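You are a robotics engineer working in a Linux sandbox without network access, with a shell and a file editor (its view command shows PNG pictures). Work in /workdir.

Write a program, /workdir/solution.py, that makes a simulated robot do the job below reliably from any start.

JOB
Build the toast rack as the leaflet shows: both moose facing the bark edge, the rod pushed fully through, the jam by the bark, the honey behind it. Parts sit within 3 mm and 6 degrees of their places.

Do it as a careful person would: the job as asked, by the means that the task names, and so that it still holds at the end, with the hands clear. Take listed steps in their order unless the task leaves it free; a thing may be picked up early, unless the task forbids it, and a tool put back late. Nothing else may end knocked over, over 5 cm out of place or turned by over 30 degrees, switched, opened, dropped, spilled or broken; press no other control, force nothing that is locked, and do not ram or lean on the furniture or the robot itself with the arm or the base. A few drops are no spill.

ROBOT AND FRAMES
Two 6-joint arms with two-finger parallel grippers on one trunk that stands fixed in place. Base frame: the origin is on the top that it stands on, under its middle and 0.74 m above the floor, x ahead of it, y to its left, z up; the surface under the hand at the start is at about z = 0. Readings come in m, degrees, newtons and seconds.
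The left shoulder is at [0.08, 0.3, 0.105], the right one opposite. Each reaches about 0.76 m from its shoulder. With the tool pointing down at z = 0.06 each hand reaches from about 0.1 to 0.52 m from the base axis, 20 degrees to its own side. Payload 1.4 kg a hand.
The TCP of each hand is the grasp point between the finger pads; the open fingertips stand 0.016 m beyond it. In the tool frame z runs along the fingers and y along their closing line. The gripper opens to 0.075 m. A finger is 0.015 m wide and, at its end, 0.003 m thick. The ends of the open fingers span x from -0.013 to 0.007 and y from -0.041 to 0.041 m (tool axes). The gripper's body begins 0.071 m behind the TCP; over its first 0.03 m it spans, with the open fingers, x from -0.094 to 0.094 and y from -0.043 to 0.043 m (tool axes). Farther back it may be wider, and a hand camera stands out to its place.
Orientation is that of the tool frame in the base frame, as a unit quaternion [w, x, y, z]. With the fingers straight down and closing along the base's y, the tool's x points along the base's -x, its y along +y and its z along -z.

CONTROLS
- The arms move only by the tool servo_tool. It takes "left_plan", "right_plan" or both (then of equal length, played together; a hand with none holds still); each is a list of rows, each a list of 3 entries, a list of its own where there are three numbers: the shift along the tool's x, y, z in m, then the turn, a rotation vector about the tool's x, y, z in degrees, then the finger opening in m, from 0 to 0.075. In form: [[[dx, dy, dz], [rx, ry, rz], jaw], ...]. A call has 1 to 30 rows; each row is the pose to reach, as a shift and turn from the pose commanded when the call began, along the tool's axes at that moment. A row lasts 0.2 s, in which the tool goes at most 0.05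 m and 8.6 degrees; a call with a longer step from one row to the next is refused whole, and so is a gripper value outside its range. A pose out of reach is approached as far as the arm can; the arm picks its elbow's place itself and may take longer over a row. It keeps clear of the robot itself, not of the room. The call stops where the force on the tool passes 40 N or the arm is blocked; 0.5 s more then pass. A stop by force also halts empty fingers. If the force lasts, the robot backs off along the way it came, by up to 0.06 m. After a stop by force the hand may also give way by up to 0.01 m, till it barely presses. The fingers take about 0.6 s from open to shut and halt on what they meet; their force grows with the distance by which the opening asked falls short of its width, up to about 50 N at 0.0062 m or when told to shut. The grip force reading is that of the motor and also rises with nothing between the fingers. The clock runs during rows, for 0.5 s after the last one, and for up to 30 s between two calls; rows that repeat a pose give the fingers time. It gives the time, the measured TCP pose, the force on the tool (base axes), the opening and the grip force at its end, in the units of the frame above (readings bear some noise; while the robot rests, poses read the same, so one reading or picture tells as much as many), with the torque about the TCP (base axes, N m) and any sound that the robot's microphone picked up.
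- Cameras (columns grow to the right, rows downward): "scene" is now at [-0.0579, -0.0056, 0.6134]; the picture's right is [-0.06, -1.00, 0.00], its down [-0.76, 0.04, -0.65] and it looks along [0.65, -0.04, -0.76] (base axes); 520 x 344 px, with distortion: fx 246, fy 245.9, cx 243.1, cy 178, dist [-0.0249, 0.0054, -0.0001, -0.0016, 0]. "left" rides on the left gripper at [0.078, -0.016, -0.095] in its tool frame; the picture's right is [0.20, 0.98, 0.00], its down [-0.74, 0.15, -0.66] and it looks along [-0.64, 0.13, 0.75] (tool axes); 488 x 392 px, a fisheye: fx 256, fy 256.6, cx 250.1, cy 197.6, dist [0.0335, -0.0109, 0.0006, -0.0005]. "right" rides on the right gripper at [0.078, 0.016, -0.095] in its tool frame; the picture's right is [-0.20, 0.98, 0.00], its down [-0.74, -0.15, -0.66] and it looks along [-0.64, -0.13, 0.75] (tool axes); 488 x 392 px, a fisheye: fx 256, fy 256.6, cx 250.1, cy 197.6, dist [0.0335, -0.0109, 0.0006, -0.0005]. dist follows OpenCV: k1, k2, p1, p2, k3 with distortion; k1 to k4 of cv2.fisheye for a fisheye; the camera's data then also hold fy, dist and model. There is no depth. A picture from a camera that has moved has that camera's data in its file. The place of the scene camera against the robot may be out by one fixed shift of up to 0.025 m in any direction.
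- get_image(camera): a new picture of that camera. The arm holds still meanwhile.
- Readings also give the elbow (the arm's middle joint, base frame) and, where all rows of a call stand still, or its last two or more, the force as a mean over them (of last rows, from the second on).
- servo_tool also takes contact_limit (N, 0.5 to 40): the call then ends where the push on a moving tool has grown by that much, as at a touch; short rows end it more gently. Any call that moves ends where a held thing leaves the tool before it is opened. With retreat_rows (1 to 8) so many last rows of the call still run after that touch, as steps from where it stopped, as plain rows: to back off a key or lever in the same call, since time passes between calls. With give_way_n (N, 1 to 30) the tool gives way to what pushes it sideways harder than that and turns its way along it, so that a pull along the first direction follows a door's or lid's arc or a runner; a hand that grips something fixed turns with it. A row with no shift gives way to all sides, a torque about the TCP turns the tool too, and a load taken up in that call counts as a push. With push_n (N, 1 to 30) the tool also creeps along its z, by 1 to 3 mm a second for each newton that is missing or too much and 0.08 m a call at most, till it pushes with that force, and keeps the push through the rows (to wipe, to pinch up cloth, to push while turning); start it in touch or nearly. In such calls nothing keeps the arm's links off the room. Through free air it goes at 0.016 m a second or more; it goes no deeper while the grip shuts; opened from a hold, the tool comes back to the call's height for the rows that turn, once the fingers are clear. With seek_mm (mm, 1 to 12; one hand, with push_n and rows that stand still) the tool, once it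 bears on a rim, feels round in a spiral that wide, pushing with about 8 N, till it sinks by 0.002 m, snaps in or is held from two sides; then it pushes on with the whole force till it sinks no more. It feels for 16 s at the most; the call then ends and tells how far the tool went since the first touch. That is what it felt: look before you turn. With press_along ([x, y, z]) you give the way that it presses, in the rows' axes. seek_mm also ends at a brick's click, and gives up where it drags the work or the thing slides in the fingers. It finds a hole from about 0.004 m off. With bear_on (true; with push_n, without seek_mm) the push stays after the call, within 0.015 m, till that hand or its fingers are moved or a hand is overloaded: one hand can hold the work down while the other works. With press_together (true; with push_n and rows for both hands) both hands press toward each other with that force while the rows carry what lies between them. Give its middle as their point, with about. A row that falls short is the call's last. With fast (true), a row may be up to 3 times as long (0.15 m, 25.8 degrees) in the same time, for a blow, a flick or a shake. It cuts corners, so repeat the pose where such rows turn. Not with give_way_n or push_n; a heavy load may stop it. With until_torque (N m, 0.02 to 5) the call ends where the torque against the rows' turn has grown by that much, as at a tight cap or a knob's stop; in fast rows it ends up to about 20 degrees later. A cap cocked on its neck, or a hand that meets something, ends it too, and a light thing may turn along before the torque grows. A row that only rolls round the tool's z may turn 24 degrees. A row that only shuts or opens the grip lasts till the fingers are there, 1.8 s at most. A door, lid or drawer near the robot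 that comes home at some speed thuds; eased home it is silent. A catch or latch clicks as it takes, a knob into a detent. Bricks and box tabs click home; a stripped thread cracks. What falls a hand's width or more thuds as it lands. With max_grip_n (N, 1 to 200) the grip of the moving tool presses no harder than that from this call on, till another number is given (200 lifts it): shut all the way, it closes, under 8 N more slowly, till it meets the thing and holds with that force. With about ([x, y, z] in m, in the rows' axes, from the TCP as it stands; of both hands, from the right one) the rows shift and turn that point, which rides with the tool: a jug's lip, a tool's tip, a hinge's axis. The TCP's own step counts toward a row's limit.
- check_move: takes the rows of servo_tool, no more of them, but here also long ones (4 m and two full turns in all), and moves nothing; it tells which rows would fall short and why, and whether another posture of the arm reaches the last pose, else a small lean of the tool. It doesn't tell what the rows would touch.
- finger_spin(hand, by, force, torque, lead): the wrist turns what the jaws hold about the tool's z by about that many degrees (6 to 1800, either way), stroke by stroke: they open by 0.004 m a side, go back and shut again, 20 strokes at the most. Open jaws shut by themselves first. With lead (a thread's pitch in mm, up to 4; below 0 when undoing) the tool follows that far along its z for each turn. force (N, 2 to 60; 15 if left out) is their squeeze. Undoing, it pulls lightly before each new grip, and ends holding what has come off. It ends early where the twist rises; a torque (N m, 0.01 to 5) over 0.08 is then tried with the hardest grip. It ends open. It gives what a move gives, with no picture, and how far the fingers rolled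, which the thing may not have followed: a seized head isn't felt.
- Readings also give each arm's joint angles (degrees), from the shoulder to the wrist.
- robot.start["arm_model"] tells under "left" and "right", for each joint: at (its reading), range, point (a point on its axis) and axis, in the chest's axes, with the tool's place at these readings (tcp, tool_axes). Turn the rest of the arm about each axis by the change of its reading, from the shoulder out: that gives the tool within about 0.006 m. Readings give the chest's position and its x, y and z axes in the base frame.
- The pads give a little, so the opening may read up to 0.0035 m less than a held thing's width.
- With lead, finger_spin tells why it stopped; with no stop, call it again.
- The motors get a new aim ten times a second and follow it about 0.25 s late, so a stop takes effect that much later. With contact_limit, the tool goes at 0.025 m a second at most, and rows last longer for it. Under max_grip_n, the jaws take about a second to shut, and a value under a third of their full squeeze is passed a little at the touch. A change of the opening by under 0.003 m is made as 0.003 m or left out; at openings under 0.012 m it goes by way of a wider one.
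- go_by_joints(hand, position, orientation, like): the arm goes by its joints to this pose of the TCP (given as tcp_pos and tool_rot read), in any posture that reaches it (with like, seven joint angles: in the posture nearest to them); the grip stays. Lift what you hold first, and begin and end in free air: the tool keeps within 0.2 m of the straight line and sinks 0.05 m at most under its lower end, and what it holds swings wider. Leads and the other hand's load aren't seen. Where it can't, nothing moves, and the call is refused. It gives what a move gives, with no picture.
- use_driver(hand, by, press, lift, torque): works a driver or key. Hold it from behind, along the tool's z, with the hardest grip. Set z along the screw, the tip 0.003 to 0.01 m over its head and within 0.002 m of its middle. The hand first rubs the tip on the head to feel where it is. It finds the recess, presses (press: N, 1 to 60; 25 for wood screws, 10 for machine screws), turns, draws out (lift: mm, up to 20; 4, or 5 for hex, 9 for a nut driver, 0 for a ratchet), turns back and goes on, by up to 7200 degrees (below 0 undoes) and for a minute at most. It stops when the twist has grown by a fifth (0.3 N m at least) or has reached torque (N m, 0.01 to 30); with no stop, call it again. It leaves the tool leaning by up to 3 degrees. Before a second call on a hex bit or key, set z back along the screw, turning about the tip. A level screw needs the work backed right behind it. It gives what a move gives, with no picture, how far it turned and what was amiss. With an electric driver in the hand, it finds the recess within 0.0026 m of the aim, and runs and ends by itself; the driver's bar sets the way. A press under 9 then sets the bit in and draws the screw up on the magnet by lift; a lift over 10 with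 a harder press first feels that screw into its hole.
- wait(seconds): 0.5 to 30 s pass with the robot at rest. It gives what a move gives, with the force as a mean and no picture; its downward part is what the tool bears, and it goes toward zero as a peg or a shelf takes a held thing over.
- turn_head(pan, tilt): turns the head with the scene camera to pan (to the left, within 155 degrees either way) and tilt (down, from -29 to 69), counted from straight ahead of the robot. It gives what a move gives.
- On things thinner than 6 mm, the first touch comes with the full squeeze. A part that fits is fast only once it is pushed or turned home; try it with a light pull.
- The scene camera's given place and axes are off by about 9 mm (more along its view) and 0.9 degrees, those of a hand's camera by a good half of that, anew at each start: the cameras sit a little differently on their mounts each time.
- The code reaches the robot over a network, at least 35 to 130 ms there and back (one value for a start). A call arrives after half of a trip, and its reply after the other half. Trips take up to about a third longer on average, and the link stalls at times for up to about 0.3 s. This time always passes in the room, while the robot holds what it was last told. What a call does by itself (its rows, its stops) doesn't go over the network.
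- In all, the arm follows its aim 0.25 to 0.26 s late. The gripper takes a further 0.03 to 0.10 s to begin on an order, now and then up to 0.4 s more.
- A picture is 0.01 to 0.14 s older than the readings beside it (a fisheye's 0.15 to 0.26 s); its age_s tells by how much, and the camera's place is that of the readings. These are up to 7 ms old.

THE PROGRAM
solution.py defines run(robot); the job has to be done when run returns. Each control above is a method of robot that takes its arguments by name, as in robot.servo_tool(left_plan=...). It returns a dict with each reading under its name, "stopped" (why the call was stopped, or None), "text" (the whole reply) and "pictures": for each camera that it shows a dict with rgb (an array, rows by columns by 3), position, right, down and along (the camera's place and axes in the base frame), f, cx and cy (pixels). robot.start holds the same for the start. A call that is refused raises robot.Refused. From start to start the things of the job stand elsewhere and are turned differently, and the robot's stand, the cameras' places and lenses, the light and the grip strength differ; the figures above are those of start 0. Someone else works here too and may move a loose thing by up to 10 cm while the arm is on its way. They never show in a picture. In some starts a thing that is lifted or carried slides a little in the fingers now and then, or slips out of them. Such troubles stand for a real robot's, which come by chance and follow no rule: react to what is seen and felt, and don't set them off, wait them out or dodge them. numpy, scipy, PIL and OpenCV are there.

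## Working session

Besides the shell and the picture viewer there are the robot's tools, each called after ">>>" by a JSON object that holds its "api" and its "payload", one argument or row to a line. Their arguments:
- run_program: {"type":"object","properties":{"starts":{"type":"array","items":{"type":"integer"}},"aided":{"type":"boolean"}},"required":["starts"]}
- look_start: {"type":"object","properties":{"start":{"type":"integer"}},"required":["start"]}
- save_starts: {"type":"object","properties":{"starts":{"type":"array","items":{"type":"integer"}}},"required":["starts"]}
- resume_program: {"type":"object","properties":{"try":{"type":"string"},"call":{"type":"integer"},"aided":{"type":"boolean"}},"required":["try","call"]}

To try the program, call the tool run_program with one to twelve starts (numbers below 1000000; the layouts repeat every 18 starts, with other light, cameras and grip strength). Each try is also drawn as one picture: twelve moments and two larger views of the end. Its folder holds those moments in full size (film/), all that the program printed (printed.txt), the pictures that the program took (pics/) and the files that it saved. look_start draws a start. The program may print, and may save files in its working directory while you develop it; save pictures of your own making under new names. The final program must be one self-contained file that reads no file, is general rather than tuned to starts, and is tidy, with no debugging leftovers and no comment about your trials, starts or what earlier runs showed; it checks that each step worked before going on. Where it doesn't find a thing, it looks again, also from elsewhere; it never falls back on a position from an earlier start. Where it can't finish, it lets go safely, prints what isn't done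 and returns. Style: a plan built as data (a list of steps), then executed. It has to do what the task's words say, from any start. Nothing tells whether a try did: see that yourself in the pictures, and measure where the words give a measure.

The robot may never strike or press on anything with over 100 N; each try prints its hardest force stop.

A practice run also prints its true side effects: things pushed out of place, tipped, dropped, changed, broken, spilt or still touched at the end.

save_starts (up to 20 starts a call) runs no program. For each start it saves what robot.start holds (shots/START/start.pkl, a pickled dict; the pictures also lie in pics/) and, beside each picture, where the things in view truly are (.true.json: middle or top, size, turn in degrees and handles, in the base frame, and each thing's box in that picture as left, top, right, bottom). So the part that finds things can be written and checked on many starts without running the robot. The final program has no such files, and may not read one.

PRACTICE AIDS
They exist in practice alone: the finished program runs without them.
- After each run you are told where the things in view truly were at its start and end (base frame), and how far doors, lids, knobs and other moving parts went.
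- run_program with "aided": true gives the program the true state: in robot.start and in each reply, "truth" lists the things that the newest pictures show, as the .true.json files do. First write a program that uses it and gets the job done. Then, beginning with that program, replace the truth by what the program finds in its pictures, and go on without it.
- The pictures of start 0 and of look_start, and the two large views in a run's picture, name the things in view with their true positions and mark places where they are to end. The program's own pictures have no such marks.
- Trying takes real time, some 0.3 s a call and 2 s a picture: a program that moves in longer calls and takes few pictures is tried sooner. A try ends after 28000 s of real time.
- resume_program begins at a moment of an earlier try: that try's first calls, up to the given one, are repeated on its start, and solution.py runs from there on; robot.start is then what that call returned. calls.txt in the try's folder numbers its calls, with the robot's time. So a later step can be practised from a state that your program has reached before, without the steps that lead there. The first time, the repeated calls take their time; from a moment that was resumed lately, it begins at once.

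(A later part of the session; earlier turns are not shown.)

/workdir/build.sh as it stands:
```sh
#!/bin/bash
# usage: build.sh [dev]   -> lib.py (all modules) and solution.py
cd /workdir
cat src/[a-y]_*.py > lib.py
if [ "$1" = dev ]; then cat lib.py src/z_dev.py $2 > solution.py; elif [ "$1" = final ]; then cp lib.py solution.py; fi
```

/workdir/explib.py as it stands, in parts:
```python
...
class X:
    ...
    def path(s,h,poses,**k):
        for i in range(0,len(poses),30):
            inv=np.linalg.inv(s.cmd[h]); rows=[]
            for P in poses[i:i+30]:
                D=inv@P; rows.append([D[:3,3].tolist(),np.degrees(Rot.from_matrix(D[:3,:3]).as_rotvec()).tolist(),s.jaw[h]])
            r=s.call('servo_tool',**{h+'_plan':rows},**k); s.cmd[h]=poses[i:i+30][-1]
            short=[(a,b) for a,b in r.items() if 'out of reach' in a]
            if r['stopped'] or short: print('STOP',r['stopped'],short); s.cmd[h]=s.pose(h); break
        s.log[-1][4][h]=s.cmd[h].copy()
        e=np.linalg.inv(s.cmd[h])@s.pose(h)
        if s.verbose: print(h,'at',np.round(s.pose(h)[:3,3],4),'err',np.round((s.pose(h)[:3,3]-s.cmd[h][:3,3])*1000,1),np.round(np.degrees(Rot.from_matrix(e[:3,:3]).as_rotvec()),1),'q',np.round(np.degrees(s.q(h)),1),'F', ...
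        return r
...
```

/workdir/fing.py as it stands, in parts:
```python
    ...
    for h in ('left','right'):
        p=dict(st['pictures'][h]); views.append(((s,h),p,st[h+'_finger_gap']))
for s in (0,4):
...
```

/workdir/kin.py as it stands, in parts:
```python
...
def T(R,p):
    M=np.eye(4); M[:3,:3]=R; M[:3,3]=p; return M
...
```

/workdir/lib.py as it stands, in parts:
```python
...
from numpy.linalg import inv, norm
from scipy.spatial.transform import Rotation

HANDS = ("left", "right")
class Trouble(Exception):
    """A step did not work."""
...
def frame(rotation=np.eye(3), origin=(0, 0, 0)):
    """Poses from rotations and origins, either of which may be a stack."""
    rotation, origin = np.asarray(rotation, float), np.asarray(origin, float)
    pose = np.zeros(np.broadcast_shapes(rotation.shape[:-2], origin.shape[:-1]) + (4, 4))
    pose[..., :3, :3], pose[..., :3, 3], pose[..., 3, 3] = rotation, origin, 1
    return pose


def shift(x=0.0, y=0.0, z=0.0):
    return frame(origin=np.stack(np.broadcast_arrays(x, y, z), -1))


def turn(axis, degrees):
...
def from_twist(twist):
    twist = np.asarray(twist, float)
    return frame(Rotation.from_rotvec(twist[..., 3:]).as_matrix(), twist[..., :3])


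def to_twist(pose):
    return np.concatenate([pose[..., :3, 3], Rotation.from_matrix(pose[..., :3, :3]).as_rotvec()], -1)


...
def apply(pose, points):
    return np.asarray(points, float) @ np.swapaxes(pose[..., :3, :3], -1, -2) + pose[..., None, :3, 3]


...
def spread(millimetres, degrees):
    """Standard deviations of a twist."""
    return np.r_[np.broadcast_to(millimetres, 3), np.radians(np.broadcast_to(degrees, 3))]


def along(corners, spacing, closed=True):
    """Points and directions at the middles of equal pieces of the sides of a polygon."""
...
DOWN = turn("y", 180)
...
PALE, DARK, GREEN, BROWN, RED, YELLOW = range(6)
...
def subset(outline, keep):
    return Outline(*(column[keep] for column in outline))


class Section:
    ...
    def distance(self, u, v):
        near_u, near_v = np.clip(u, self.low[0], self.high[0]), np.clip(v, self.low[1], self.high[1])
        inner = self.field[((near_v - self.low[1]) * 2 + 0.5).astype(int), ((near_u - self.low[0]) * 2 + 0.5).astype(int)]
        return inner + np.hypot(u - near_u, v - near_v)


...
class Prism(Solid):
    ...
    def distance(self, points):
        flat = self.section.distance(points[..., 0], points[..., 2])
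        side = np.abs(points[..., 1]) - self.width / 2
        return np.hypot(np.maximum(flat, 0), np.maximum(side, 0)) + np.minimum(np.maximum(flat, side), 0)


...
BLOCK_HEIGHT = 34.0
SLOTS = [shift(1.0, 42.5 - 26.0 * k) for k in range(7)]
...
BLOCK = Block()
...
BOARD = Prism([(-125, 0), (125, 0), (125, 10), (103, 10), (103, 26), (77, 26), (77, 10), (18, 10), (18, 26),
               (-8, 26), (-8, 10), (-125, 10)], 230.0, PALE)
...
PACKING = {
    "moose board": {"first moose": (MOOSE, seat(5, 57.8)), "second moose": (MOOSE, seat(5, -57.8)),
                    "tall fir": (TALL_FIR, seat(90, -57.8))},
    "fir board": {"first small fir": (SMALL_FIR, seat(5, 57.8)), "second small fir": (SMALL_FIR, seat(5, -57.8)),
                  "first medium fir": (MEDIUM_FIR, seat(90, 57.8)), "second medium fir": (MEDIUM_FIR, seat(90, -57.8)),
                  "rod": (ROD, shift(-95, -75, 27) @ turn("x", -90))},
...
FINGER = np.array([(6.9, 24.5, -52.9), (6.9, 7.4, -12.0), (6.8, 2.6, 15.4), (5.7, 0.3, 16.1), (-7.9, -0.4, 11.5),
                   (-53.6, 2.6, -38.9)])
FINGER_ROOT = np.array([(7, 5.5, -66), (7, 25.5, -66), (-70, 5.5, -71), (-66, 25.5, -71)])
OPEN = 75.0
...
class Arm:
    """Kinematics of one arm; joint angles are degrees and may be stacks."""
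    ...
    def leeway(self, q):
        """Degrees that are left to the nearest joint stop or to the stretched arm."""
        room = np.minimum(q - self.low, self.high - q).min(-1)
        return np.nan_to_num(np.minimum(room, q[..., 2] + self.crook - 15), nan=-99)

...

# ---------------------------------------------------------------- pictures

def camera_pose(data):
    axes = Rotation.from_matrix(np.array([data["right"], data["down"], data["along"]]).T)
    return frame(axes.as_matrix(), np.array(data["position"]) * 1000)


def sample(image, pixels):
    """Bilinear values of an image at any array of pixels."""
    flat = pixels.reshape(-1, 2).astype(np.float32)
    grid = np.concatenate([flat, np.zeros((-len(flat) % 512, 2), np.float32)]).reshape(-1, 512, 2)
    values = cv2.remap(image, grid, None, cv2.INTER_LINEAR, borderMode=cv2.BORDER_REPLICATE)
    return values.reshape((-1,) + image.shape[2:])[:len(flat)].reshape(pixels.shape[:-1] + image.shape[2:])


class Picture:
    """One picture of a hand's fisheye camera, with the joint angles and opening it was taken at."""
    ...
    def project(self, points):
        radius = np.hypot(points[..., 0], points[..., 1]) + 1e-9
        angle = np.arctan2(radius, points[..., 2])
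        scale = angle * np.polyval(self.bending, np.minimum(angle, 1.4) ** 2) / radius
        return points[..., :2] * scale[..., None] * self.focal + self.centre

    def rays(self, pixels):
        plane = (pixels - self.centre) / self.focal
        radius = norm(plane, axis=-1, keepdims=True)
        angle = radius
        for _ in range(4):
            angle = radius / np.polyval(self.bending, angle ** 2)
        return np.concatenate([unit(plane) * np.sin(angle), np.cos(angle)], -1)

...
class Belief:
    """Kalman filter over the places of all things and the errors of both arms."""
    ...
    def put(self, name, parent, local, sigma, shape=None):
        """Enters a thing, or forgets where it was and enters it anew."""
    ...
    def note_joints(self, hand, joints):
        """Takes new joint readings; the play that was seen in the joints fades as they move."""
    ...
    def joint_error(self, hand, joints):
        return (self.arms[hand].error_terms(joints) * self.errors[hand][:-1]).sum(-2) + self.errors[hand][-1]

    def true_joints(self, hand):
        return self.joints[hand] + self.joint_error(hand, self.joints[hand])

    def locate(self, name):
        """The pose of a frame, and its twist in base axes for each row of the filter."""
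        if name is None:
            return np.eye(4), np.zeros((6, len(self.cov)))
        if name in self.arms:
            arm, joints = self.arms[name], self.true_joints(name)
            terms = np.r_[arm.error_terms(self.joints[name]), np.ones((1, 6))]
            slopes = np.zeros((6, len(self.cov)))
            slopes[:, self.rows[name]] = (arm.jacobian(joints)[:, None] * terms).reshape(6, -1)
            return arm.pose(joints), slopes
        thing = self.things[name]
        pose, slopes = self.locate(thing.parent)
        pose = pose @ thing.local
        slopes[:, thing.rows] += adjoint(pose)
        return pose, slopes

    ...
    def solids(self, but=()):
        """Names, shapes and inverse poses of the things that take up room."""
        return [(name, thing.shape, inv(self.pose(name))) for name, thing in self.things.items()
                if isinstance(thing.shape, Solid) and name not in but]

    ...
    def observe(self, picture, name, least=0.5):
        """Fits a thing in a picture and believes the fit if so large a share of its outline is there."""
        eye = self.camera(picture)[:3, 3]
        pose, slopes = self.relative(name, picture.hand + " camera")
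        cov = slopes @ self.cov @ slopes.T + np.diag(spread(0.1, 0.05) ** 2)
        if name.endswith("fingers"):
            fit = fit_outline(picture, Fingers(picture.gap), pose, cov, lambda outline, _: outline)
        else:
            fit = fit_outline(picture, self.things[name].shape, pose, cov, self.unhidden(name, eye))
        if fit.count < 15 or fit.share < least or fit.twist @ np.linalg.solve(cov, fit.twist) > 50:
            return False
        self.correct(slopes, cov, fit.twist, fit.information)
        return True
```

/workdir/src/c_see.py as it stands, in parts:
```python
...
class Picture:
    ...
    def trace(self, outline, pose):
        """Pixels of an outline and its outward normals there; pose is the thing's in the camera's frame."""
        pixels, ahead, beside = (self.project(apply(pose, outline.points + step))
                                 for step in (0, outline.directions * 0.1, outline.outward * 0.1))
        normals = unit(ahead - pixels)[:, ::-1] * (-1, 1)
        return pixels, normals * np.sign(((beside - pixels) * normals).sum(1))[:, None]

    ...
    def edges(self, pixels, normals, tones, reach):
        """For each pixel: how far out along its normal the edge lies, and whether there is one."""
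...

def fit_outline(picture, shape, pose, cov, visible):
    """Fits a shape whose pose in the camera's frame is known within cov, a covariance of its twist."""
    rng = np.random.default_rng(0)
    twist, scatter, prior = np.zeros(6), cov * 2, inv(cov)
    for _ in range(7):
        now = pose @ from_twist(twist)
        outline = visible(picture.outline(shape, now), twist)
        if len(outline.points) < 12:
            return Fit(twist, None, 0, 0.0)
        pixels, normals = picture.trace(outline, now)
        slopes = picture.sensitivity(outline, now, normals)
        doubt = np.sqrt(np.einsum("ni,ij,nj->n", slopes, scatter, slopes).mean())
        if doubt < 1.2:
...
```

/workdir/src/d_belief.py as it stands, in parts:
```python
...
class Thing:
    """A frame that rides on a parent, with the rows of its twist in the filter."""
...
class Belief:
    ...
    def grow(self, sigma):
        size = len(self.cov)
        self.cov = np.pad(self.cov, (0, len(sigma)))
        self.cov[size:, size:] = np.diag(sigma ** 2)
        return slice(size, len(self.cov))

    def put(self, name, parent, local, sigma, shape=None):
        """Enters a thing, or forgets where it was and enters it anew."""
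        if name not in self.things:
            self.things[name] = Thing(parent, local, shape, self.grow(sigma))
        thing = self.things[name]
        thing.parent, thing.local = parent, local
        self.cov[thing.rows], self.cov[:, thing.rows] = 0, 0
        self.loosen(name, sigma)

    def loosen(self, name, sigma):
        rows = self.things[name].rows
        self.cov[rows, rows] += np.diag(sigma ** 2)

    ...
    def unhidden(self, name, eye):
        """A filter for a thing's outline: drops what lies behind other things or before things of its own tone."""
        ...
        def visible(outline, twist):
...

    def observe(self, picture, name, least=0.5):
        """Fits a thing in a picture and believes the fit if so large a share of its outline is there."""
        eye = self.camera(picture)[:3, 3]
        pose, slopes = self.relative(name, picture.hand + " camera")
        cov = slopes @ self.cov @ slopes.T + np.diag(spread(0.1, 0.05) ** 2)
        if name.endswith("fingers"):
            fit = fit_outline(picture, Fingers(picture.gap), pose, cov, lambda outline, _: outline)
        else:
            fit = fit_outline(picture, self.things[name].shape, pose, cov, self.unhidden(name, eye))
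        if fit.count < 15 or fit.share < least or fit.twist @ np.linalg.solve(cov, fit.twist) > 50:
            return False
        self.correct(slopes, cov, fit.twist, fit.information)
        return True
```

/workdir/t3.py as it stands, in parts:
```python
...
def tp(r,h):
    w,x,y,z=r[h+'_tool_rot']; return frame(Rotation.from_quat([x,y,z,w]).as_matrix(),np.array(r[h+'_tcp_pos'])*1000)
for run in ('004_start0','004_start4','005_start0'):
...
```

```bash
cd /workdir/src; df -h /workdir | tail -1; python - <<'E'
s=open('d_belief.py').read()
s=s.replace('''        if name.endswith("fingers"):''','''        if name in self.arms:''')
s=s.replace('''        """Fits a thing in a picture and believes the fit if so large a share of its outline is there."""''','''        """Fits a thing, or the hand's own fingers, and believes the fit if so large a share of the outline is there."""''')
open('d_belief.py','w').write(s)
E
cat > e_find.py <<'E'

# ---------------------------------------------------------------- searching

GRID = 3.0


def sweep(belief, pictures, parts, attitudes, centre, extent):
    """Tries a group of shapes in each attitude all over a patch of the table; gives the best pose of each, best first."""
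    margin = max(norm(apply(local, shape.corners), axis=1).max() for shape, local in parts) + 2 * GRID
    rim, half = int(margin / GRID), (np.broadcast_to(extent, 2) / GRID).astype(int)
    xs, ys = (centre[k] + GRID * np.arange(-half[k] - rim, half[k] + rim + 1) for k in (0, 1))
    floor = np.stack(np.meshgrid(xs, ys, [0.0], indexing="ij"), -1)[:, :, 0]
    scores = np.zeros((len(attitudes), *(2 * half + 1)), np.float32)
    rng = np.random.default_rng(0)
    for picture in pictures:
        camera = belief.camera(picture)
        back, eye = inv(camera), camera[:3, 3] - (*centre[:2], 0)
        ground, layers = apply(back, floor).astype(np.float32), {}
        maps = {tone: np.where(picture.clear, cv2.GaussianBlur(picture.tones[tone], (0, 0), 0.8), np.nan)
                for shape, _ in parts for tone in shape.tones}

        def window(tone, cell):
            if (tone, cell[2]) not in layers:
                layers[tone, cell[2]] = sample(maps[tone], picture.project(ground + np.float32(back[:3, 2] * cell[2] * GRID)))
            return layers[tone, cell[2]][rim + cell[0]:, rim + cell[1]:][:scores.shape[1], :scores.shape[2]]

        for score, attitude in zip(scores, attitudes):
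            for shape, local in parts:
                pose = attitude @ local
                outline = shape.outline(apply(inv(pose), [eye])[0])
                outline = subset(outline, rng.permutation(len(outline.points))[:max(35, 120 // len(parts))])
                inner, outer = (np.round(apply(pose, outline.points + outline.outward * depth) / GRID).astype(int)
                                for depth in (-GRID, GRID))
                for tone, a, b in zip(outline.tones, inner, outer):
                    score += np.fmin(np.fmax(window(tone, a) - window(tone, b), 0), 1) / len(inner) / len(parts)
    found = []
    for score, attitude in zip(scores, attitudes):
        i, j = np.unravel_index(score.argmax(), score.shape)
        found.append((score[i, j], shift(xs[rim + i], ys[rim + j]) @ attitude))
    return sorted(found, key=lambda entry: -entry[0])


def coloured_spots(belief, pictures, tone, level):
    """Places on the table where a strong colour shows, the largest first."""
    spots = []
    for picture in pictures:
        camera = belief.camera(picture)
        strong = (picture.tones[tone] > level) & (picture.clear > 0) & ((picture.tones[GREEN] < 0) | (tone == GREEN))
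        strong = cv2.morphologyEx(strong.astype(np.uint8), cv2.MORPH_OPEN, np.ones((3, 3), np.uint8))
        _, _, stats, middles = cv2.connectedComponentsWithStats(strong)
        for area, middle in zip(stats[1:, cv2.CC_STAT_AREA], middles[1:]):
            ray = camera[:3, :3] @ picture.rays(middle)
            length = (25 - camera[2, 3]) / min(ray[2], -0.01)
            if 0 < length < 650:
                spots.append((area * (length / picture.focal[0]) ** 2, camera[:3, 3] + ray * length))
    places = []
    for area, place in sorted(spots, key=lambda spot: -spot[0]):
        if area > 40 and all(norm(place - other) > 35 for other in places):
            places.append(place)
    return places

E
cat > f_move.py <<'E'

# ---------------------------------------------------------------- moving

def hand_balls(hand, gap):
    """Centres and radii of balls that stand for a hand; the fingers are points on their surface."""
    elbow, knee, tip, pad, heel, far = FINGER
    lines = [[FINGER_ROOT[1], elbow, knee, tip, (-9, 2.6, 15), (-26, 7.4, -12), (-50, 24.5, -53), FINGER_ROOT[3]],
             [FINGER_ROOT[0], (7, 1, -12), pad, heel, far, FINGER_ROOT[2]],
             [(-1, 2.6, 15), (-4, 7.4, -12), (-12, 24.5, -53)], [(-15, 7.4, -12), (-31, 24.5, -53)]]
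    finger = np.concatenate([along(line, 7.0, closed=False)[0] for line in lines] + [[tip, pad, heel]]) + (0, gap / 2, 0)
    balls = [(*point * (1, side, 1), 0) for point in finger for side in (1, -1)]
    balls += [(x, y, -85, 19) for x in (-7, -31, -55, -79) for y in (-36, -12, 12, 36)]
    balls += [(-44, 0, z, 32) for z in (-120, -145, -170)]
    side = 1 if hand == "right" else -1
    balls += [(96, 19 * side, -116, 25)] + [(x, 0.15 * (x + 44) * side, -127, 9) for x in (0, 20, 40, 60)]
    return np.array(balls)


def arm_balls(arm, joints):
    """Balls for the forearm and wrist, and balls for the upper arm and its foot."""
    links = arm.links(joints)
    foot, shoulder, elbow, wrist, knuckle = (link[..., :3, 3] for link in links[:5])

    def chain(a, b, count, radius):
        centres = np.moveaxis(np.linspace(a, b, count), 0, -2)
        return np.concatenate([centres, np.full(centres.shape[:-1] + (1,), radius)], -1)
    return (np.concatenate([chain(elbow, wrist, 8, 38), chain(wrist, knuckle, 3, 42)], -2),
            np.concatenate([chain(foot, shoulder, 4, 48), chain(shoulder, elbow, 8, 38)], -2))


def gap_between(balls, others):
    lengths = norm(balls[..., :, None, :3] - others[..., None, :, :3], axis=-1)
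    return (lengths - balls[..., :, None, 3] - others[..., None, :, 3]).min((-1, -2))


class Motion:
    """Moves the hands to true poses, around what is believed to stand on the table."""

    HEAD_POST = np.array([(-20 - z / 15, 0, z, 45) for z in range(0, 600, 40)])

    def __init__(self, robot):
        self.robot = robot
        self.arms = {hand: Arm(robot.start, hand) for hand in HANDS}
        self.belief = Belief(self.arms)
        self.asked = {hand: OPEN for hand in HANDS}
        self.held = {hand: None for hand in HANDS}
        self.gap, self.mount = {}, {}
        self.floor, self.fence = 170.0, np.inf
        self.rng = np.random.default_rng(0)
        self.read(robot.start)
        for hand in HANDS:
            self.mount[hand] = inv(self.arms[hand].pose(self.belief.joints[hand])) @ camera_pose(robot.start["pictures"][hand])
            self.belief.put(hand + " camera", hand, self.mount[hand], spread((3.5, 3.5, 6), 0.4))

    def read(self, reply):
        self.reply, self.joints = reply, {}
        for hand in HANDS:
            pose = frame(Rotation.from_quat(np.roll(reply[hand + "_tool_rot"], -1)).as_matrix(),
                         np.array(reply[hand + "_tcp_pos"]) * 1000)
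            self.joints[hand], self.gap[hand] = self.arms[hand].joints(pose), reply[hand + "_finger_gap"] * 1000
        self.present()

    def present(self):
        """Brings the belief back to the newest readings."""
        for hand in HANDS:
            self.belief.note_joints(hand, self.joints[hand])

    def picture(self, hand):
        data = self.robot.get_image(camera=hand)["pictures"][hand]
        self.joints[hand] = self.arms[hand].joints(camera_pose(data) @ inv(self.mount[hand]))
        self.present()
        return Picture(data, hand, self.joints[hand], self.gap[hand])

    def clearance(self, hand, joints, gap=None, load=None, but=()):
        """Least distance of arm, hand and load, a (shape, pose in the hand), from all else at each of the joint angles."""
        arm, held = self.arms[hand], self.held[hand]
        if load is None and held:
            load = self.belief.things[held].shape, self.belief.things[held].local
        local = hand_balls(hand, self.gap[hand] if gap is None else gap)
        if load:
            local = np.r_[local, np.insert(apply(load[1], load[0].cloud), 3, 0, 1)]
        centres = apply(arm.pose(joints), local[:, :3])
        tool = np.concatenate([centres, np.broadcast_to(local[:, 3:], centres.shape[:-1] + (1,))], -1)
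        fore, upper = arm_balls(arm, joints)
        balls = np.concatenate([tool, fore], -2)
        room = np.minimum(balls[..., 2] - self.floor, (self.fence + balls[..., 2] * 0.6 - balls[..., 0]) * 0.85) - balls[..., 3]
        for _, shape, back in self.belief.solids(but=[held, *but]):
            points = apply(back, balls[..., :3])
            near = (np.abs(points - shape.middle) - np.ptp(shape.corners, axis=0) / 2).max(-1) < balls[..., 3] + 30
            room[near] = np.minimum(room[near], shape.distance(points[near]) - balls[near, 3])
        other = HANDS[1 - HANDS.index(hand)]
        theirs = hand_balls(other, self.gap[other])
        theirs[:, :3] = apply(self.belief.pose(other), theirs[:, :3])
        coarse = lambda group: group[..., (group[..., 3].reshape(-1, group.shape[-2])[0] > 0) | (np.arange(group.shape[-2]) % 9 == 0), :]
        fixed = np.concatenate([coarse(theirs), *arm_balls(self.arms[other], self.belief.true_joints(other)), self.HEAD_POST])
        return np.minimum.reduce([room.min(-1), gap_between(coarse(balls), fixed) - 10, gap_between(coarse(tool), upper) + 5,
                                  np.full(len(room), 30.0)])

    def travelled(self, hand, joints):
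        """Millimetres that the hand sweeps from each of the joint angles to the next."""
        return norm(np.diff(apply(self.arms[hand].pose(joints), [(0, 0, 60), (100, 0, -120), (-90, 0, -90)]), axis=0), axis=-1).max(-1)

    def route(self, hand, goal):
        """Joint angles from here to the goal that keep clear of everything, or None."""
        arm, ends = self.arms[hand], np.array([self.belief.true_joints(hand), goal])
        places, rooms = arm.pose(ends)[:, :3, 3], self.clearance(hand, ends)

        def clear(joints):
            away = norm(arm.pose(joints)[:, None, :3, 3] - places, axis=-1)
            return self.clearance(hand, joints) >= np.minimum((rooms + 0.25 * away).min(1), 16) - 1.5

        def leg(a, b):
            return np.linspace(a, b, int(self.travelled(hand, np.linspace(a, b, 5)).sum() / 9) + 2)

        if clear(leg(*ends)).all():
            return leg(*ends)
        for width in (1.0, 1.5, 2.0):
            nodes = [ends[0] + (ends[1] - ends[0]) * self.rng.random((150, 1))
                     + width * self.rng.normal((0, -10, -3, -12, 0, 0), (8, 9, 10, 14, 12, 15), (150, 6))]
            for pose in arm.pose(ends):
                sideways = self.rng.normal(0, 45, (50, 3)) + (0, 0, 45)
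                sideways -= np.outer(sideways @ pose[:3, 1], pose[:3, 1])
                nodes.append(arm.joints(frame(origin=sideways) @ pose @ turn("y", self.rng.normal(0, 10 * width, 50))))
            nodes = np.concatenate(nodes)
            nodes = nodes[arm.leeway(nodes) > 3]
            nodes = np.r_[ends, nodes[clear(nodes)]]
            costs = norm((nodes[:, None] - nodes) * (1.5, 1.5, 1.2, 0.8, 0.6, 0.4), axis=-1) ** 1.3 + 25
            legs = {}
            while len(legs) < 120:
                _, before = dijkstra(costs, indices=1, return_predecessors=True)
                order = [0]
                while order[-1] > 1 or len(order) == 1:
                    order.append(before[order[-1]])
                if order[-1] < 0:
                    break
                for pair in zip(order, order[1:]):
                    if pair not in legs:
                        legs[pair] = leg(*nodes[list(pair)])
                        if not clear(legs[pair]).all():
                            costs[pair] = costs[pair[::-1]] = np.inf
                            break
                else:
                    return np.concatenate([ends[:1]] + [legs[pair][1:] for pair in zip(order, order[1:])])
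        return None

    def follow(self, hand, joints, **options):
        """Plays true joint angles, one to a row; tells whether all of them were played."""
        arm = self.arms[hand]
        read = joints - self.belief.joint_error(hand, joints - self.belief.joint_error(hand, joints))
        poses, last = arm.pose(read), arm.pose(self.joints[hand])
        for first in range(0, len(poses), 30):
            twists = to_twist(inv(last) @ poses[first:first + 30])
            rows = [[list(twist[:3] / 1000), list(np.degrees(twist[3:])), self.asked[hand] / 1000] for twist in twists]
            self.read(self.robot.servo_tool(**{hand + "_plan": rows}, **options))
            last = poses[first:first + 30][-1]
            if self.reply["stopped"] or any("out of reach" in key for key in self.reply):
                return False
        return True

    def paced(self, hand, joints, speeds):
        """Spreads rows along a path for the given speeds in millimetres a second, easing in and out."""
        lengths = self.travelled(hand, joints)
        turns = np.degrees(norm(to_twist(inv(self.arms[hand].pose(joints[:-1])) @ self.arms[hand].pose(joints[1:]))[:, 3:], axis=1))
        clock = np.r_[0, np.cumsum(np.maximum(lengths / (0.2 * speeds), turns / 7) + 1e-6)]
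        count = int(clock[-1]) + 1
        ticks = np.r_[0.4, np.arange(1, count), count - 0.3, count] * clock[-1] / count
        return np.stack([np.interp(ticks, clock, column) for column in joints.T], -1)

    def slide(self, hand, *goals, speed=60.0, **options):
        """Goes straight from pose to pose."""
        arm, poses = self.arms[hand], [self.belief.pose(hand)]
        for goal in goals:
            start, twist = poses[-1], to_twist(inv(poses[-1]) @ goal)
            poses += list(start @ from_twist(np.linspace(0, 1, int(norm(twist / spread(8, 4))) + 2)[1:, None] * twist))
        joints = arm.joints(np.array(poses))
        if np.isnan(joints).any():
            raise Trouble(f"the {hand} arm cannot reach that far")
        return self.follow(hand, self.paced(hand, joints, speed), **options)

    def travel(self, hand, goal):
        """Goes to a pose by a clear route, slowly where things are near."""
        target = self.arms[hand].joints(goal)
        for _ in range(3):
            joints = self.route(hand, target) if self.arms[hand].leeway(target) > 0 else None
            if joints is None:
                break
            speeds = np.clip(self.clearance(hand, joints[1:]) * 7, 50, 150 if self.held[hand] else 210)
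            if self.follow(hand, self.paced(hand, joints, speeds)):
                return
        raise Trouble(f"the {hand} hand found no clear way")

    def set_gap(self, hand, gap, **options):
        self.asked[hand] = gap
        self.read(self.robot.servo_tool(**{hand + "_plan": [[[0, 0, 0], [0, 0, 0], gap / 1000]] * 2}, **options))

E
sed -i 's/^from scipy.spatial.transform import Rotation/from scipy.sparse.csgraph import dijkstra\nfrom scipy.spatial.transform import Rotation/' a_kit.py
cd ..; ./build.sh
cat > feas.py <<'E'
from lib import *
import pickle,json
np.set_printoptions(precision=0,suppress=True,linewidth=200)
def truth(s):
    out={}
    import glob
    for f in glob.glob(f'shots/{s}/pics/*.true.json'):
        for t in json.load(open(f))['things']: out[(t['name'],tuple(t['centre']))]=t
    return list(out.values())
if __name__=='__main__':
  for s in range(18):
    st=pickle.load(open(f'shots/{s}/start.pkl','rb')); T={t['name']:t for t in truth(s)}
    P=lambda n,z:shift(*np.array(T[n]['centre'][:2])*1000,z)@turn('z',T[n]['yaw']+90)
    try: B=P('slotted maple block',34); bo={'moose board':P('moose parts board',0),'fir board':P('fir parts board',0)}
    except KeyError as e: print(s,'missing',e); continue
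    arms={h:Arm(st,h) for h in HANDS}; line=f"{s:2d} B{B[:2,3]} leaf{T['leaflet']['centre'][0] if 'leaflet' in T else 0:.3f} "
    for b,n,k,z in [('moose board','first moose',0,48),('moose board','second moose',0,48),('moose board','first moose',6,48),('moose board','second moose',6,48),('fir board','first small fir',1,60),('fir board','second small fir',5,60),('fir board','first medium fir',2,78),('fir board','second medium fir',4,78),('moose board','tall fir',3,98)]:
        best=(-99,)
        tl=np.arange(-20,71,5.); G=shift(z=z)@turn('y',-tl)@DOWN
        for h in HANDS:
            for flip in ([0] if 'moose' in n else [0,180]):
                S=bo[b]@PACKING[b][n][1]@turn('z',flip); D=B@SLOTS[k]
                lee=np.min([arms[h].leeway(arms[h].joints(M)) for M in (S@G,shift(z=30)@S@G,S@G@shift(z=-35),D@G,shift(z=30)@D@G,D@G@shift(z=-30))],0)
                i=np.argmax(np.minimum(lee,10)-np.abs(tl-20)*.01)
                if min(lee[i],10)-abs(tl[i]-20)*.01>best[0]: best=(min(lee[i],10)-abs(tl[i]-20)*.01,h[0],tl[i],flip,lee[i])
        line+=f"| {best[1]}{best[2]:3.0f}{'f' if best[3] else ' '}{best[4]:3.0f} "
    print(line)
E
python feas.py
```

```text
/dev/vda        252G  1.7G   80G   3% /
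 0 B[340.  -2.] leaf0.597 | l 20  11 | l 20  19 | l 30   2 | l 35  13 | r 20f 15 | r 20  15 | l 60  22 | r 20   6 | r 70f 11 
 1 B[275. 168.] leaf0.000 | l-15   1 | l 10  10 | l-15  -1 | l 10  10 | l 20  24 | r 25f 11 | l 25  13 | l 45  16 | l 25f  7 
 2 B[318. 212.] leaf0.000 | l-15  -3 | l  0  11 | l-15  -4 | l  0  11 | l 20  22 | l 25  16 | l 25  10 | l 45  18 | l 45f 11 
 3 B[319. 113.] leaf0.597 | l -5  10 | l 20  11 | l  5   4 | l 20  11 | l 30  21 | r 20f 17 | r 30f 14 | l 70  20 | l 15f  0 
 4 B[319. 118.] leaf0.000 | l -5   4 | l 15  11 | l  0   1 | l 15  11 | l 25  15 | r 20f 13 | r 35f 12 | l 65  24 | l 20f  3 
 5 B[340. 211.] leaf0.000 | l-15  -4 | l -5  10 | l-10  -6 | l  0   8 | l 20  24 | l 25  16 | l 25  15 | l 40  11 | l 35f 10 
 6 B[315. 105.] leaf0.609 | l -5   9 | l 20  11 | l  5   5 | l 20  11 | l 25  21 | r 20f 15 | r 30f 11 | l 60  15 | l 10f  0 
 7 B[299. 125.] leaf0.000 | l-10   4 | l 15  11 | l -5   2 | l 15  11 | l 25  21 | r 20f 15 | r 35f 11 | l 60  15 | l 20f  5 
 8 B[347.  22.] leaf0.598 | l 15  12 | l 20  18 | l 25   7 | l 25  15 | r 20f 13 | r 20  13 | l 50  10 | r 15   6 | r 65f 14 
 9 B[339. 203.] leaf0.000 | l-20  -8 | l -5   7 | l-15  -9 | l -5   5 | l 20  20 | l 30  13 | l 35  19 | l 50  15 | l 25f 11 
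10 B[343.   8.] leaf0.599 | l 15  11 | l 20  18 | l 40  -5 | l 50   9 | r 20f 16 | r 20  14 | l 60  12 | r 15   4 | r 70f 21 
11 B[315. 115.] leaf0.000 | l -5   9 | l 20  11 | l  0   4 | l 20  11 | l 20  10 | r 20f 13 | l 35  12 | l 60  22 | l 15f  1 
12 B[336.  46.] leaf0.615 | l 10  10 | l 20  15 | l 15   6 | l 20  15 | r 25f 14 | r 20f 12 | r 25f 12 | r 10f  5 | l 10   0 
13 B[332.  11.] leaf0.600 | l 15  12 | l 20  18 | l 60 -27 | l 60 -13 | r 20f 16 | r 20  14 | l 55   9 | r 20   6 | r 65f 11 
14 B[338.   9.] leaf0.611 | l 15  12 | l 20  18 | l 25   7 | l 30  14 | r 20f 17 | r 20  13 | l 60  16 | r 10   5 | r 65f 14 
15 B[306. 121.] leaf0.614 | l -5  10 | l 20  11 | l  0   6 | l 20  11 | l 25  17 | r 20f 18 | r 35f 16 | r 25f 15 | l 15f  0 
16 B[338.   9.] leaf0.605 | l 20  11 | l 20  19 | l 30   6 | l 35  16 | r 20f 16 | r 20  14 | l 55  10 | r 15   6 | r 65f 14 
17 B[303.  13.] leaf0.600 | l 15  11 | l 20  18 | l 20   9 | l 25  15 | r 20f 17 | r 20  10 | r 20f 11 | r  5f  6 | r 70f 21 
```

```bash
cd /workdir/src; python - <<'E'
s=open('c_see.py').read()
s=s.replace('''def fit_outline(picture, shape, pose, cov, visible):
    """Fits a shape whose pose in the camera's frame is known within cov, a covariance of its twist."""
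    rng = np.random.default_rng(0)
    twist, scatter, prior = np.zeros(6), cov * 2, inv(cov)
''','''def fit_outline(picture, shape, pose, cov, visible, guess=None):
    """Fits a shape whose pose in the camera's frame is known within cov, a covariance of its twist."""
    rng = np.random.default_rng(0)
    twist, scatter, prior = np.zeros(6), cov * 2, inv(cov)
    if guess is not None:
        twist, scatter = to_twist(inv(pose) @ guess), inv(prior / 2 + np.diag(spread(4, 3) ** -2))
''')
open('c_see.py','w').write(s)
s=open('d_belief.py').read()
s=s.replace("def observe(self, picture, name, least=0.5):","def observe(self, picture, name, least=0.5, guess=None):")
s=s.replace('''        eye = self.camera(picture)[:3, 3]
''','''        camera = self.camera(picture)
''')
s=s.replace('''            fit = fit_outline(picture, self.things[name].shape, pose, cov, self.unhidden(name, eye))''','''            fit = fit_outline(picture, self.things[name].shape, pose, cov, self.unhidden(name, camera[:3, 3]),
                              None if guess is None else inv(camera) @ guess)''')
s=s.replace('''            self.things[name] = Thing(parent, local, shape, self.grow(sigma))
        thing = self.things[name]
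''','''            self.things[name] = Thing(parent, local, shape, self.grow(sigma))
        thing = self.things[name]
''')
s=s.replace('''    def loosen(self''','''    def forget(self, name):
        for child in [child for child, thing in self.things.items() if thing.parent == name]:
            self.forget(child)
        self.things.pop(name, None)

    def loosen(self''')
open('d_belief.py','w').write(s)
s=open('f_move.py').read()
s=s.replace('''    def clearance(self''','''    def leeway(self, hand, joints):
        """Degrees that the motors have left at true joint angles."""
        return self.arms[hand].leeway(joints - self.belief.joint_error(hand, joints))

    def clearance(self''')
s=s.replace("nodes[arm.leeway(nodes) > 3]","nodes[self.leeway(hand, nodes) > 2]").replace("if self.arms[hand].leeway(target) > 0","if self.leeway(hand, target) > 0")
open('f_move.py','w').write(s)
E
cat > g_look.py <<'E'

# ---------------------------------------------------------------- looking

class Surveyor(Motion):
    """Chooses viewpoints, and finds the things of the job."""

    def __init__(self, robot):
        super().__init__(robot)
        self.album = []

    def snap(self, hand, *names, least=0.5):
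        """Takes a picture from where the hand is; gives those of the named things that fit in it."""
        self.album.append(self.picture(hand))
        return [name for name in names if self.belief.observe(self.album[-1], name, least)]

    def view(self, hand, target, distance=(220, 330), slant=(10, 50), heading=(-180, 180), unlike=()):
        """Takes the camera to where it sees a point in the free part of its picture, unlike the given pictures."""
        arm, count = self.arms[hand], 3000
        mount = self.belief.things[hand + " camera"].local
        draw = lambda limits: self.rng.uniform(*limits, count)
        headings, lengths = draw(heading), draw(distance)
        sights = shift(*target) @ turn("z", headings) @ turn("y", -draw(slant)) @ turn("z", draw((-40, 40))) @ DOWN
        cameras = sights @ shift(z=-lengths) @ turn("z", 90) @ turn("x", -draw((16, 26)))
        joints = arm.joints(cameras @ inv(mount))
        costs = lengths / 100 + norm(joints - self.belief.true_joints(hand), axis=1) / 150
        for picture in unlike:
            if picture.hand == hand:
                apart = norm(cameras[:, :3, 3] - (arm.pose(picture.joints) @ mount)[:3, 3], axis=1)
                costs += 3 * np.exp(-apart / 70) + 3 * np.exp(-norm(joints - picture.joints, axis=1) / 35)
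        order = [k for k in np.argsort(costs) if arm.leeway(joints[k]) > 7][:160]
        for group in np.array_split(order, 4) if len(order) >= 4 else ():
            for k in group[self.clearance(hand, joints[group]) > 20][:2]:
                try:
                    self.travel(hand, arm.pose(joints[k]))
                except Trouble:
                    continue
                self.rest()
                return True
        return False

    def rest(self):
        self.read(self.robot.wait(seconds=0.5))

    def rise(self, hand):
        """Lifts a hand straight up above all that may stand on the table."""
        pose = self.belief.pose(hand)
        swing = turn("z", -self.joints[hand][0])
        for lean in (20, 25, 30, 35, 40):
            goal = frame((swing @ turn("y", -lean) @ inv(swing) @ pose)[:3, :3], (*pose[:2, 3], 215))
            if self.leeway(hand, self.arms[hand].joints(goal)) > 6:
                break
        self.slide(hand, goal, speed=150)

    def stand_by(self, hand):
        """Takes a hand to its own side, high above the parts."""
        side = 1 if hand == "left" else -1
        self.travel(hand, shift(*self.arms[hand].base) @ turn("z", 18 * side) @ shift(230, 0, 235) @ turn("y", -25) @ DOWN)

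    def calibrate_camera(self, hand):
        """Learns how the camera sits on the hand from the fingers, seen against the wall."""
        fits = 0
        for lean, gap in ((55, OPEN), (55, 30), (40, OPEN), (65, 50), (25, OPEN)):
            self.asked[hand] = gap
            self.travel(hand, shift(*self.arms[hand].base) @ shift(300, 0, 290) @ turn("y", -lean - 15) @ DOWN)
            self.rest()
            fits += len(self.snap(hand, hand, least=0.7))
            if fits == 2:
                self.asked[hand] = OPEN
                return
        raise Trouble(f"the {hand} camera does not see its fingers")

    def find_block(self, hand):
        """Finds the block with one hand, and learns that arm's errors from several views of it."""
        belief, side, first = self.belief, 1 if hand == "left" else -1, len(self.album)
        for attempt, y in enumerate((100, 0, 200, -120, 50, 150)):
            known = "block" in belief.things
            centre = belief.pose("block")[:3, 3] if known else np.array([310, y * side, BLOCK_HEIGHT])
            if not self.view(hand, centre, distance=(260, 400), slant=(10, 55), unlike=self.album[first:]):
                continue
            self.snap(hand)
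            picture = self.album[-1]
            yaws = np.arange(-45, 46, 3) if attempt < 4 else np.arange(-180, 180, 3)
            if known:
                yaws = yaw_of(belief.pose("block")) + np.arange(-12, 13, 3)
            attitudes = [shift(z=BLOCK_HEIGHT + rise) @ turn("z", yaw) for yaw in yaws for rise in (-18, -9, 0, 9, 18)]
            for _, guess in sweep(belief, [picture], [(BLOCK, np.eye(4))], attitudes, centre, 75 if known else (130, 210))[:5]:
                if not known:
                    belief.put("block", None, shift(z=BLOCK_HEIGHT - guess[2, 3]) @ guess, spread((60, 60, 0.3), (0.1, 0.1, 20)), BLOCK)
                if belief.observe(picture, "block", 0.7, guess):
                    for _ in range(4):
                        if self.view(hand, belief.pose("block")[:3, 3], distance=(200, 400), slant=(5, 55), unlike=self.album[first:]):
                            self.snap(hand, "block", least=0.65)
                    return
            if not known:
                belief.forget("block")
        raise Trouble(f"the {hand} camera did not find the block")

    def find_board(self, name, side):
        """Finds a parts board, which usually lies to the given side of the block, by what stands on it."""
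        belief, packing = self.belief, PACKING[name]
        for offset in (280, 330, 220, -280):
            centre = belief.pose("block")[:3, 3] + (30, offset * side, 10)
            hand, first = self.nearest_hand(centre), len(self.album)
            for _ in range(3):
                if self.view(hand, centre, distance=(250, 360), slant=(35, 62), heading=(-45, 45), unlike=self.album[first:]):
                    self.snap(hand, "block", least=0.65)
            pictures = self.album[first:]
            attitudes = [turn("z", yaw) for yaw in np.arange(-30, 31, 2.5)]
            for _, guess in sweep(belief, pictures, list(packing.values()), attitudes, centre - (40, 0, 0), (90, 120))[:2]:
                belief.put(name, None, guess, spread((5, 5, 0.3), (0.1, 0.1, 2.5)), BOARD)
                for part, (shape, local) in packing.items():
                    belief.put(part, name, local, spread((0.4, 0.4, 0.3), (0.7, 0.2, 0.6)) if part != "rod" else spread(2, 1), shape)
                seen = {part for picture in pictures for part in packing if belief.observe(picture, part)}
                if len(seen) >= len(packing) - 1:
                    return
                belief.forget(name)
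        raise Trouble(f"the {name} was not found")

    def nearest_hand(self, point):
        return min(HANDS, key=lambda hand: norm(self.arms[hand].base - point))


def yaw_of(pose):
    return np.degrees(np.arctan2(pose[1, 0], pose[0, 0]))

E
cat > z_dev.py <<'E'

# ================================================================ DEV ONLY
import pickle as _pk, time as _time, traceback as _tb, zlib as _z
np.set_printoptions(precision=1, suppress=True, linewidth=200)
_LOG = []; _EV = []; _JOB = []; _T0 = _time.process_time()
class _Rec:
    def __init__(s, robot): s._r = robot; s.start = robot.start; s.Refused = robot.Refused; s.truth = {}; _LOG.append(('start', {}, robot.start)); s.n = 0
    def __getattr__(s, name):
        def call(**k):
            r = getattr(s._r, name)(**k); _LOG.append((name, k, r)); s.n = len(_LOG) - 1
            if r.get('stopped') or any('out of reach' in a for a in r): note('STOP', r.get('stopped'), [a for a in r if 'reach' in a])
            return r
        return call
def note(*a): 
    t = ' '.join(str(np.round(x, 2)) if isinstance(x, float) else str(x) for x in a); _EV.append(dict(kind='note', n=len(_LOG) - 1, text=t))
def say(*a): note(*a); print(len(_LOG) - 1, *a)
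_pi = Picture.__init__
def _pinit(s, *a): _pi(s, *a); s.n = len(_LOG) - 1
Picture.__init__ = _pinit
_fo = fit_outline; _last = {}
def fit_outline(picture, shape, pose, cov, visible, guess=None):
    f = _fo(picture, shape, pose, cov, visible, guess); now = pose @ from_twist(f.twist)
    o = visible(picture.outline(shape, now), f.twist); d = dict(fit=tuple(f), pose=now, maha=f.twist @ np.linalg.solve(cov, f.twist), sd=np.sqrt(np.diag(cov)))
    if len(o.points):
        px, n = picture.trace(o, now); off, found = picture.edges(px, n, o.tones, 2.0); d.update(px=px, off=off, found=found, px0=picture.trace(o, pose)[0])
    _last.clear(); _last.update(d); return f
_ob = Belief.observe
def _observe(s, picture, name, *a, **k):
    ok = _ob(s, picture, name, *a, **k); _EV.append(dict(_last, kind='fit', n=len(_LOG) - 1, pic=picture.n, hand=picture.hand, name=name, ok=ok, joints=picture.joints, gap=picture.gap,
        poses={t: s.pose(t) for t in list(s.things) + list(HANDS)})); return ok
Belief.observe = _observe
def _save():
    job = _JOB[0] if _JOB else None
    state = dict(errors=job.belief.errors, poses={t: job.belief.pose(t) for t in job.belief.things}, mounts={h: to_twist(inv(job.mount[h]) @ job.belief.things[h + ' camera'].local) for h in HANDS}) if job else {}
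    _pk.dump(dict(log=_LOG, ev=_EV, state=state), open('log.pkl', 'wb')); print('cpu', round(_time.process_time() - _T0), 'calls', len(_LOG))
_mi = Motion.__init__
def _minit(s, robot): _JOB.append(s); _mi(s, robot)
Motion.__init__ = _minit
_run = globals().get('run')
def run(robot):
    try: (globals().get('experiment') or _run)(_Rec(robot))
    except Exception: print(_tb.format_exc()[-1500:])
    finally: _save()
E
cd ..; cat > x1.py <<'E'
def experiment(robot):
    j=Surveyor(robot)
    for h in HANDS: j.rise(h)
    for h in HANDS: j.calibrate_camera(h); j.stand_by(h)
    for h in HANDS: j.find_block(h); j.stand_by(h)
    j.find_board('moose board',1); j.stand_by('left'); j.stand_by('right'); j.find_board('fir board',-1)
E
cat > show.py <<'E'
"""show.py RUN [list A B] | [pics n1 n2 ..] """
import sys,pickle,numpy as np,cv2,glob
np.set_printoptions(precision=1,suppress=True,linewidth=220)
def load(run): return pickle.load(open(glob.glob(f'/workdir/runs/{run}*/log.pkl' if 'start' not in run else f'/workdir/runs/{run}/log.pkl')[0],'rb'))
def listing(D,a=0,b=10**9,only=None):
    for e in D['ev']:
        if a<=e['n']<=b:
            if e['kind']=='note': print(e['n'],'#',e['text'])
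            elif only!='notes' and not (only=='bad' and e['ok']): f=e['fit']; print(e['n'],f"p{e['pic']}",e['hand'][0],e['name'],'ok' if e['ok'] else 'NO',f[2],f"{f[3]:.2f} m{e['maha']:.0f}",f[0]*[1,1,1,57.3,57.3,57.3])
def image(D,n,s=1.5,crop=None,marks=True):
    p=list(D['log'][n][2]['pictures'].values())[0]; im=(255*(p['rgb'][:,:,::-1]/255.)**0.7).astype(np.uint8); im=cv2.resize(im,None,fx=s,fy=s,interpolation=cv2.INTER_CUBIC)
    last={}
    for e in D['ev']:
        if e['kind']=='fit' and e['pic']==n and 'px' in e: last[e['name']]=e
    for e in last.values() if marks else []:
        for x,x0,o,f in zip(e['px'],e['px0'],e['off'],e['found']):
            c=((0,255,0) if e['ok'] else (0,255,255)) if f and abs(o)<.9 else (0,0,255)
            cv2.circle(im,tuple(np.round((x+.5)*s-.5).astype(int).tolist()),1 if s>2 else 0,c,-1 if s>2 else 2)
    im=np.ascontiguousarray(im[::-1,::-1])
    if crop: im=np.ascontiguousarray(im[int(crop[1]*s):int(crop[3]*s),int(crop[0]*s):int(crop[2]*s)])
    cv2.putText(im,str(n),(5,22),0,0.7,(0,255,255),2); return im
def sheet(ims,cols,out='/workdir/v/a.png'):
    ims=list(ims)
    while len(ims)%cols: ims.append(ims[0]*0)
    cv2.imwrite(out,np.vstack([np.hstack(ims[r*cols:r*cols+cols]) for r in range(len(ims)//cols)]))
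def allpics(D,a=0,b=10**9): return [i for i,e in enumerate(D['log']) if e[0]=='get_image' and a<=i<=b]
if __name__=='__main__':
    D=load(sys.argv[1]); m=sys.argv[2]; a=[int(x) for x in sys.argv[3:]]
    if m in('list','notes','bad'): listing(D,*a,only=m)
    elif m=='range': ids=allpics(D,*a); c=3 if len(ids)<=6 else 4 if len(ids)<=12 else 5; sheet([image(D,n,{3:1.2,4:.9,5:.75}[c]) for n in ids],c)
    elif m=='pics': c=min(len(a),2 if len(a)<=4 else 3); sheet([image(D,n,{1:2.5,2:1.7,3:1.2}[c]) for n in a],c)
E
./build.sh dev x1.py
```

```text
(no output)
```

>>> {"api": "run_program", "payload": {
  "starts": [0,2],
  "aided": true
}}

```text
start 0: the program ran to its end; ended at 40 s after 24 calls; force stops 0; side effects: none; picture: runs/006_start0/film.png
truly, at the start (base frame, m): slotted maple block middle [0.34, -0.002, 0.017], turned -85.0 degrees; moose end panel middle [0.346, 0.351, 0.065], turned -87.0 degrees; small fir divider middle [0.34, -0.219, 0.058], turned -86.0 degrees; medium fir divider middle [0.425, -0.214, 0.068], turned -86.0 degrees; tall fir divider middle [0.437, 0.24, 0.078], turned -87.0 degrees; medium fir divider middle [0.432, -0.33, 0.068], turned -86.0 degrees; small fir divider middle [0.347, -0.335, 0.058], turned -86.0 degrees; moose end panel middle [0.352, 0.236, 0.065], turned -87.0 degrees; brass tie rod middle [0.244, -0.284, 0.027], turned -86.0 degrees; mini jam jar middle [0.177, 0.186, 0.025], turned -101.0 degrees; mini honey jar middle [0.299, 0.381, 0.035], turned -130.0 degrees; moose parts board middle [0.344, 0.293, 0.013], turned -87.0 degrees; fir parts board middle [0.339, -0.278, 0.014], turned -86.0 degrees; leaflet middle [0.597, 0.001, 0.133], turned -91.0 degrees; cracker pack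 middle [0.28, -0.637, 0.011], turned -88.0 degrees; marshmallow pack middle [0.18, -0.653, 0.012], turned -94.0 degrees
truly, at the end (base frame, m): slotted maple block middle [0.34, -0.002, 0.017], turned -85.0 degrees; moose end panel middle [0.346, 0.351, 0.065], turned -87.0 degrees; small fir divider middle [0.34, -0.219, 0.058], turned -86.0 degrees; medium fir divider middle [0.425, -0.214, 0.068], turned -86.0 degrees; tall fir divider middle [0.437, 0.24, 0.078], turned -87.0 degrees; medium fir divider middle [0.432, -0.33, 0.068], turned -86.0 degrees; small fir divider middle [0.347, -0.335, 0.058], turned -86.0 degrees; moose end panel middle [0.352, 0.236, 0.065], turned -87.0 degrees; brass tie rod middle [0.244, -0.284, 0.027], turned -86.0 degrees; mini jam jar middle [0.177, 0.186, 0.025], turned -101.0 degrees; mini honey jar middle [0.299, 0.381, 0.035], turned -130.0 degrees; moose parts board middle [0.344, 0.293, 0.013], turned -87.0 degrees; fir parts board middle [0.339, -0.278, 0.014], turned -86.0 degrees; cracker pack middle [0.28, -0.637, 0.011], turned -88.0 degrees; marshmallow pack middle [0.18, -0.653, 0.012], turned -94.0 degrees; milk chocolate middle [0.095, -0.655, 0.008], turned -87.0 degrees
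Traceback (most recent call last):
  File "solution.py", line 1102, in run
    try: (globals().get('experiment') or _run)(_Rec(robot))
         ~~~~~~~~~~~~~~~~~~~~~~~~~~~~~~~~~~~~~^^^^^^^^^^^^^
  File "solution.py", line 1110, in experiment
    j.find_board('moose board',1); j.stand_by('left'); j.stand_by('right'); j.find_board('fir board',-1)
    ~~~~~~~~~~~~^^^^^^^^^^^^^^^^^
  File "solution.py", line 1053, in find_board
    raise Trouble(f"the {name} was not found")
<run_path>.Trouble: the moose board was not found

cpu 3 calls 25

start 2: the program ran to its end; ended at 62 s after 36 calls; force stops 0; side effects: none; picture: runs/006_start2/film.png
truly, at the start (base frame, m): slotted maple block middle [0.318, 0.212, 0.017], turned -90.0 degrees; moose end panel middle [0.35, 0.544, 0.065], turned -91.0 degrees; small fir divider middle [0.321, -0.018, 0.058], turned -95.0 degrees; medium fir divider middle [0.405, -0.026, 0.068], turned -95.0 degrees; tall fir divider middle [0.432, 0.426, 0.078], turned -91.0 degrees; medium fir divider middle [0.394, -0.142, 0.068], turned -95.0 degrees; small fir divider middle [0.31, -0.134, 0.058], turned -95.0 degrees; moose end panel middle [0.347, 0.428, 0.065], turned -91.0 degrees; brass tie rod middle [0.216, -0.067, 0.027], turned -95.0 degrees; mini jam jar middle [0.253, 0.457, 0.035], turned -166.0 degrees; mini honey jar middle [0.347, 0.63, 0.025], turned 108.0 degrees; cracker pack middle [0.28, -0.437, 0.011], turned -88.0 degrees; moose parts board middle [0.343, 0.486, 0.013], turned -91.0 degrees; fir parts board middle [0.31, -0.076, 0.014], turned -95.0 degrees; marshmallow pack middle [0.18, -0.453, 0.012], turned -94.0 degrees; brown pizza box left lid wing middle [0.383, -0.562, 0.002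], turned to 0.0 degrees (shut 90.0, open 0.0)
truly, at the end (base frame, m): slotted maple block middle [0.318, 0.212, 0.017], turned -90.0 degrees; moose end panel middle [0.35, 0.544, 0.065], turned -91.0 degrees; small fir divider middle [0.321, -0.018, 0.058], turned -95.0 degrees; medium fir divider middle [0.405, -0.026, 0.068], turned -95.0 degrees; tall fir divider middle [0.432, 0.426, 0.078], turned -91.0 degrees; medium fir divider middle [0.394, -0.142, 0.068], turned -95.0 degrees; small fir divider middle [0.31, -0.134, 0.058], turned -95.0 degrees; moose end panel middle [0.347, 0.428, 0.065], turned -91.0 degrees; brass tie rod middle [0.216, -0.067, 0.027], turned -95.0 degrees; mini jam jar middle [0.253, 0.457, 0.035], turned -166.0 degrees; mini honey jar middle [0.347, 0.63, 0.025], turned 108.0 degrees; cracker pack middle [0.28, -0.437, 0.011], turned -88.0 degrees; marshmallow pack middle [0.18, -0.453, 0.012], turned -94.0 degrees; moose parts board middle [0.343, 0.486, 0.013], turned -91.0 degrees; brown pizza box left back ear middle [0.276, -0.552, 0.002], turned to 0.0 degrees (shut 90.0, open 0.0); milk chocolate middle [0.095, -0.455, 0.008], turned -87.0 degrees
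truly, parts that move: brown pizza box left lid wing turns from 90 (shut) to 0 (open) degrees: 0 at the start, 0 to 0 on the way, 0 at the end; brown pizza box left back ear turns from 90 (shut) to 0 (open) degrees: 0 at the start, 0 to 0 on the way, 0 at the end; brown pizza box left side turns from 90 (shut) to 0 (open) degrees: 0 at the start, 0 to 0 on the way, 0 at the end
Traceback (most recent call last):
  File "solution.py", line 1102, in run
    try: (globals().get('experiment') or _run)(_Rec(robot))
         ~~~~~~~~~~~~~~~~~~~~~~~~~~~~~~~~~~~~~^^^^^^^^^^^^^
  File "solution.py", line 1110, in experiment
    j.find_board('moose board',1); j.stand_by('left'); j.stand_by('right'); j.find_board('fir board',-1)
    ~~~~~~~~~~~~^^^^^^^^^^^^^^^^^
  File "solution.py", line 1053, in find_board
    raise Trouble(f"the {name} was not found")
<run_path>.Trouble: the moose board was not found

cpu 3 calls 37
```

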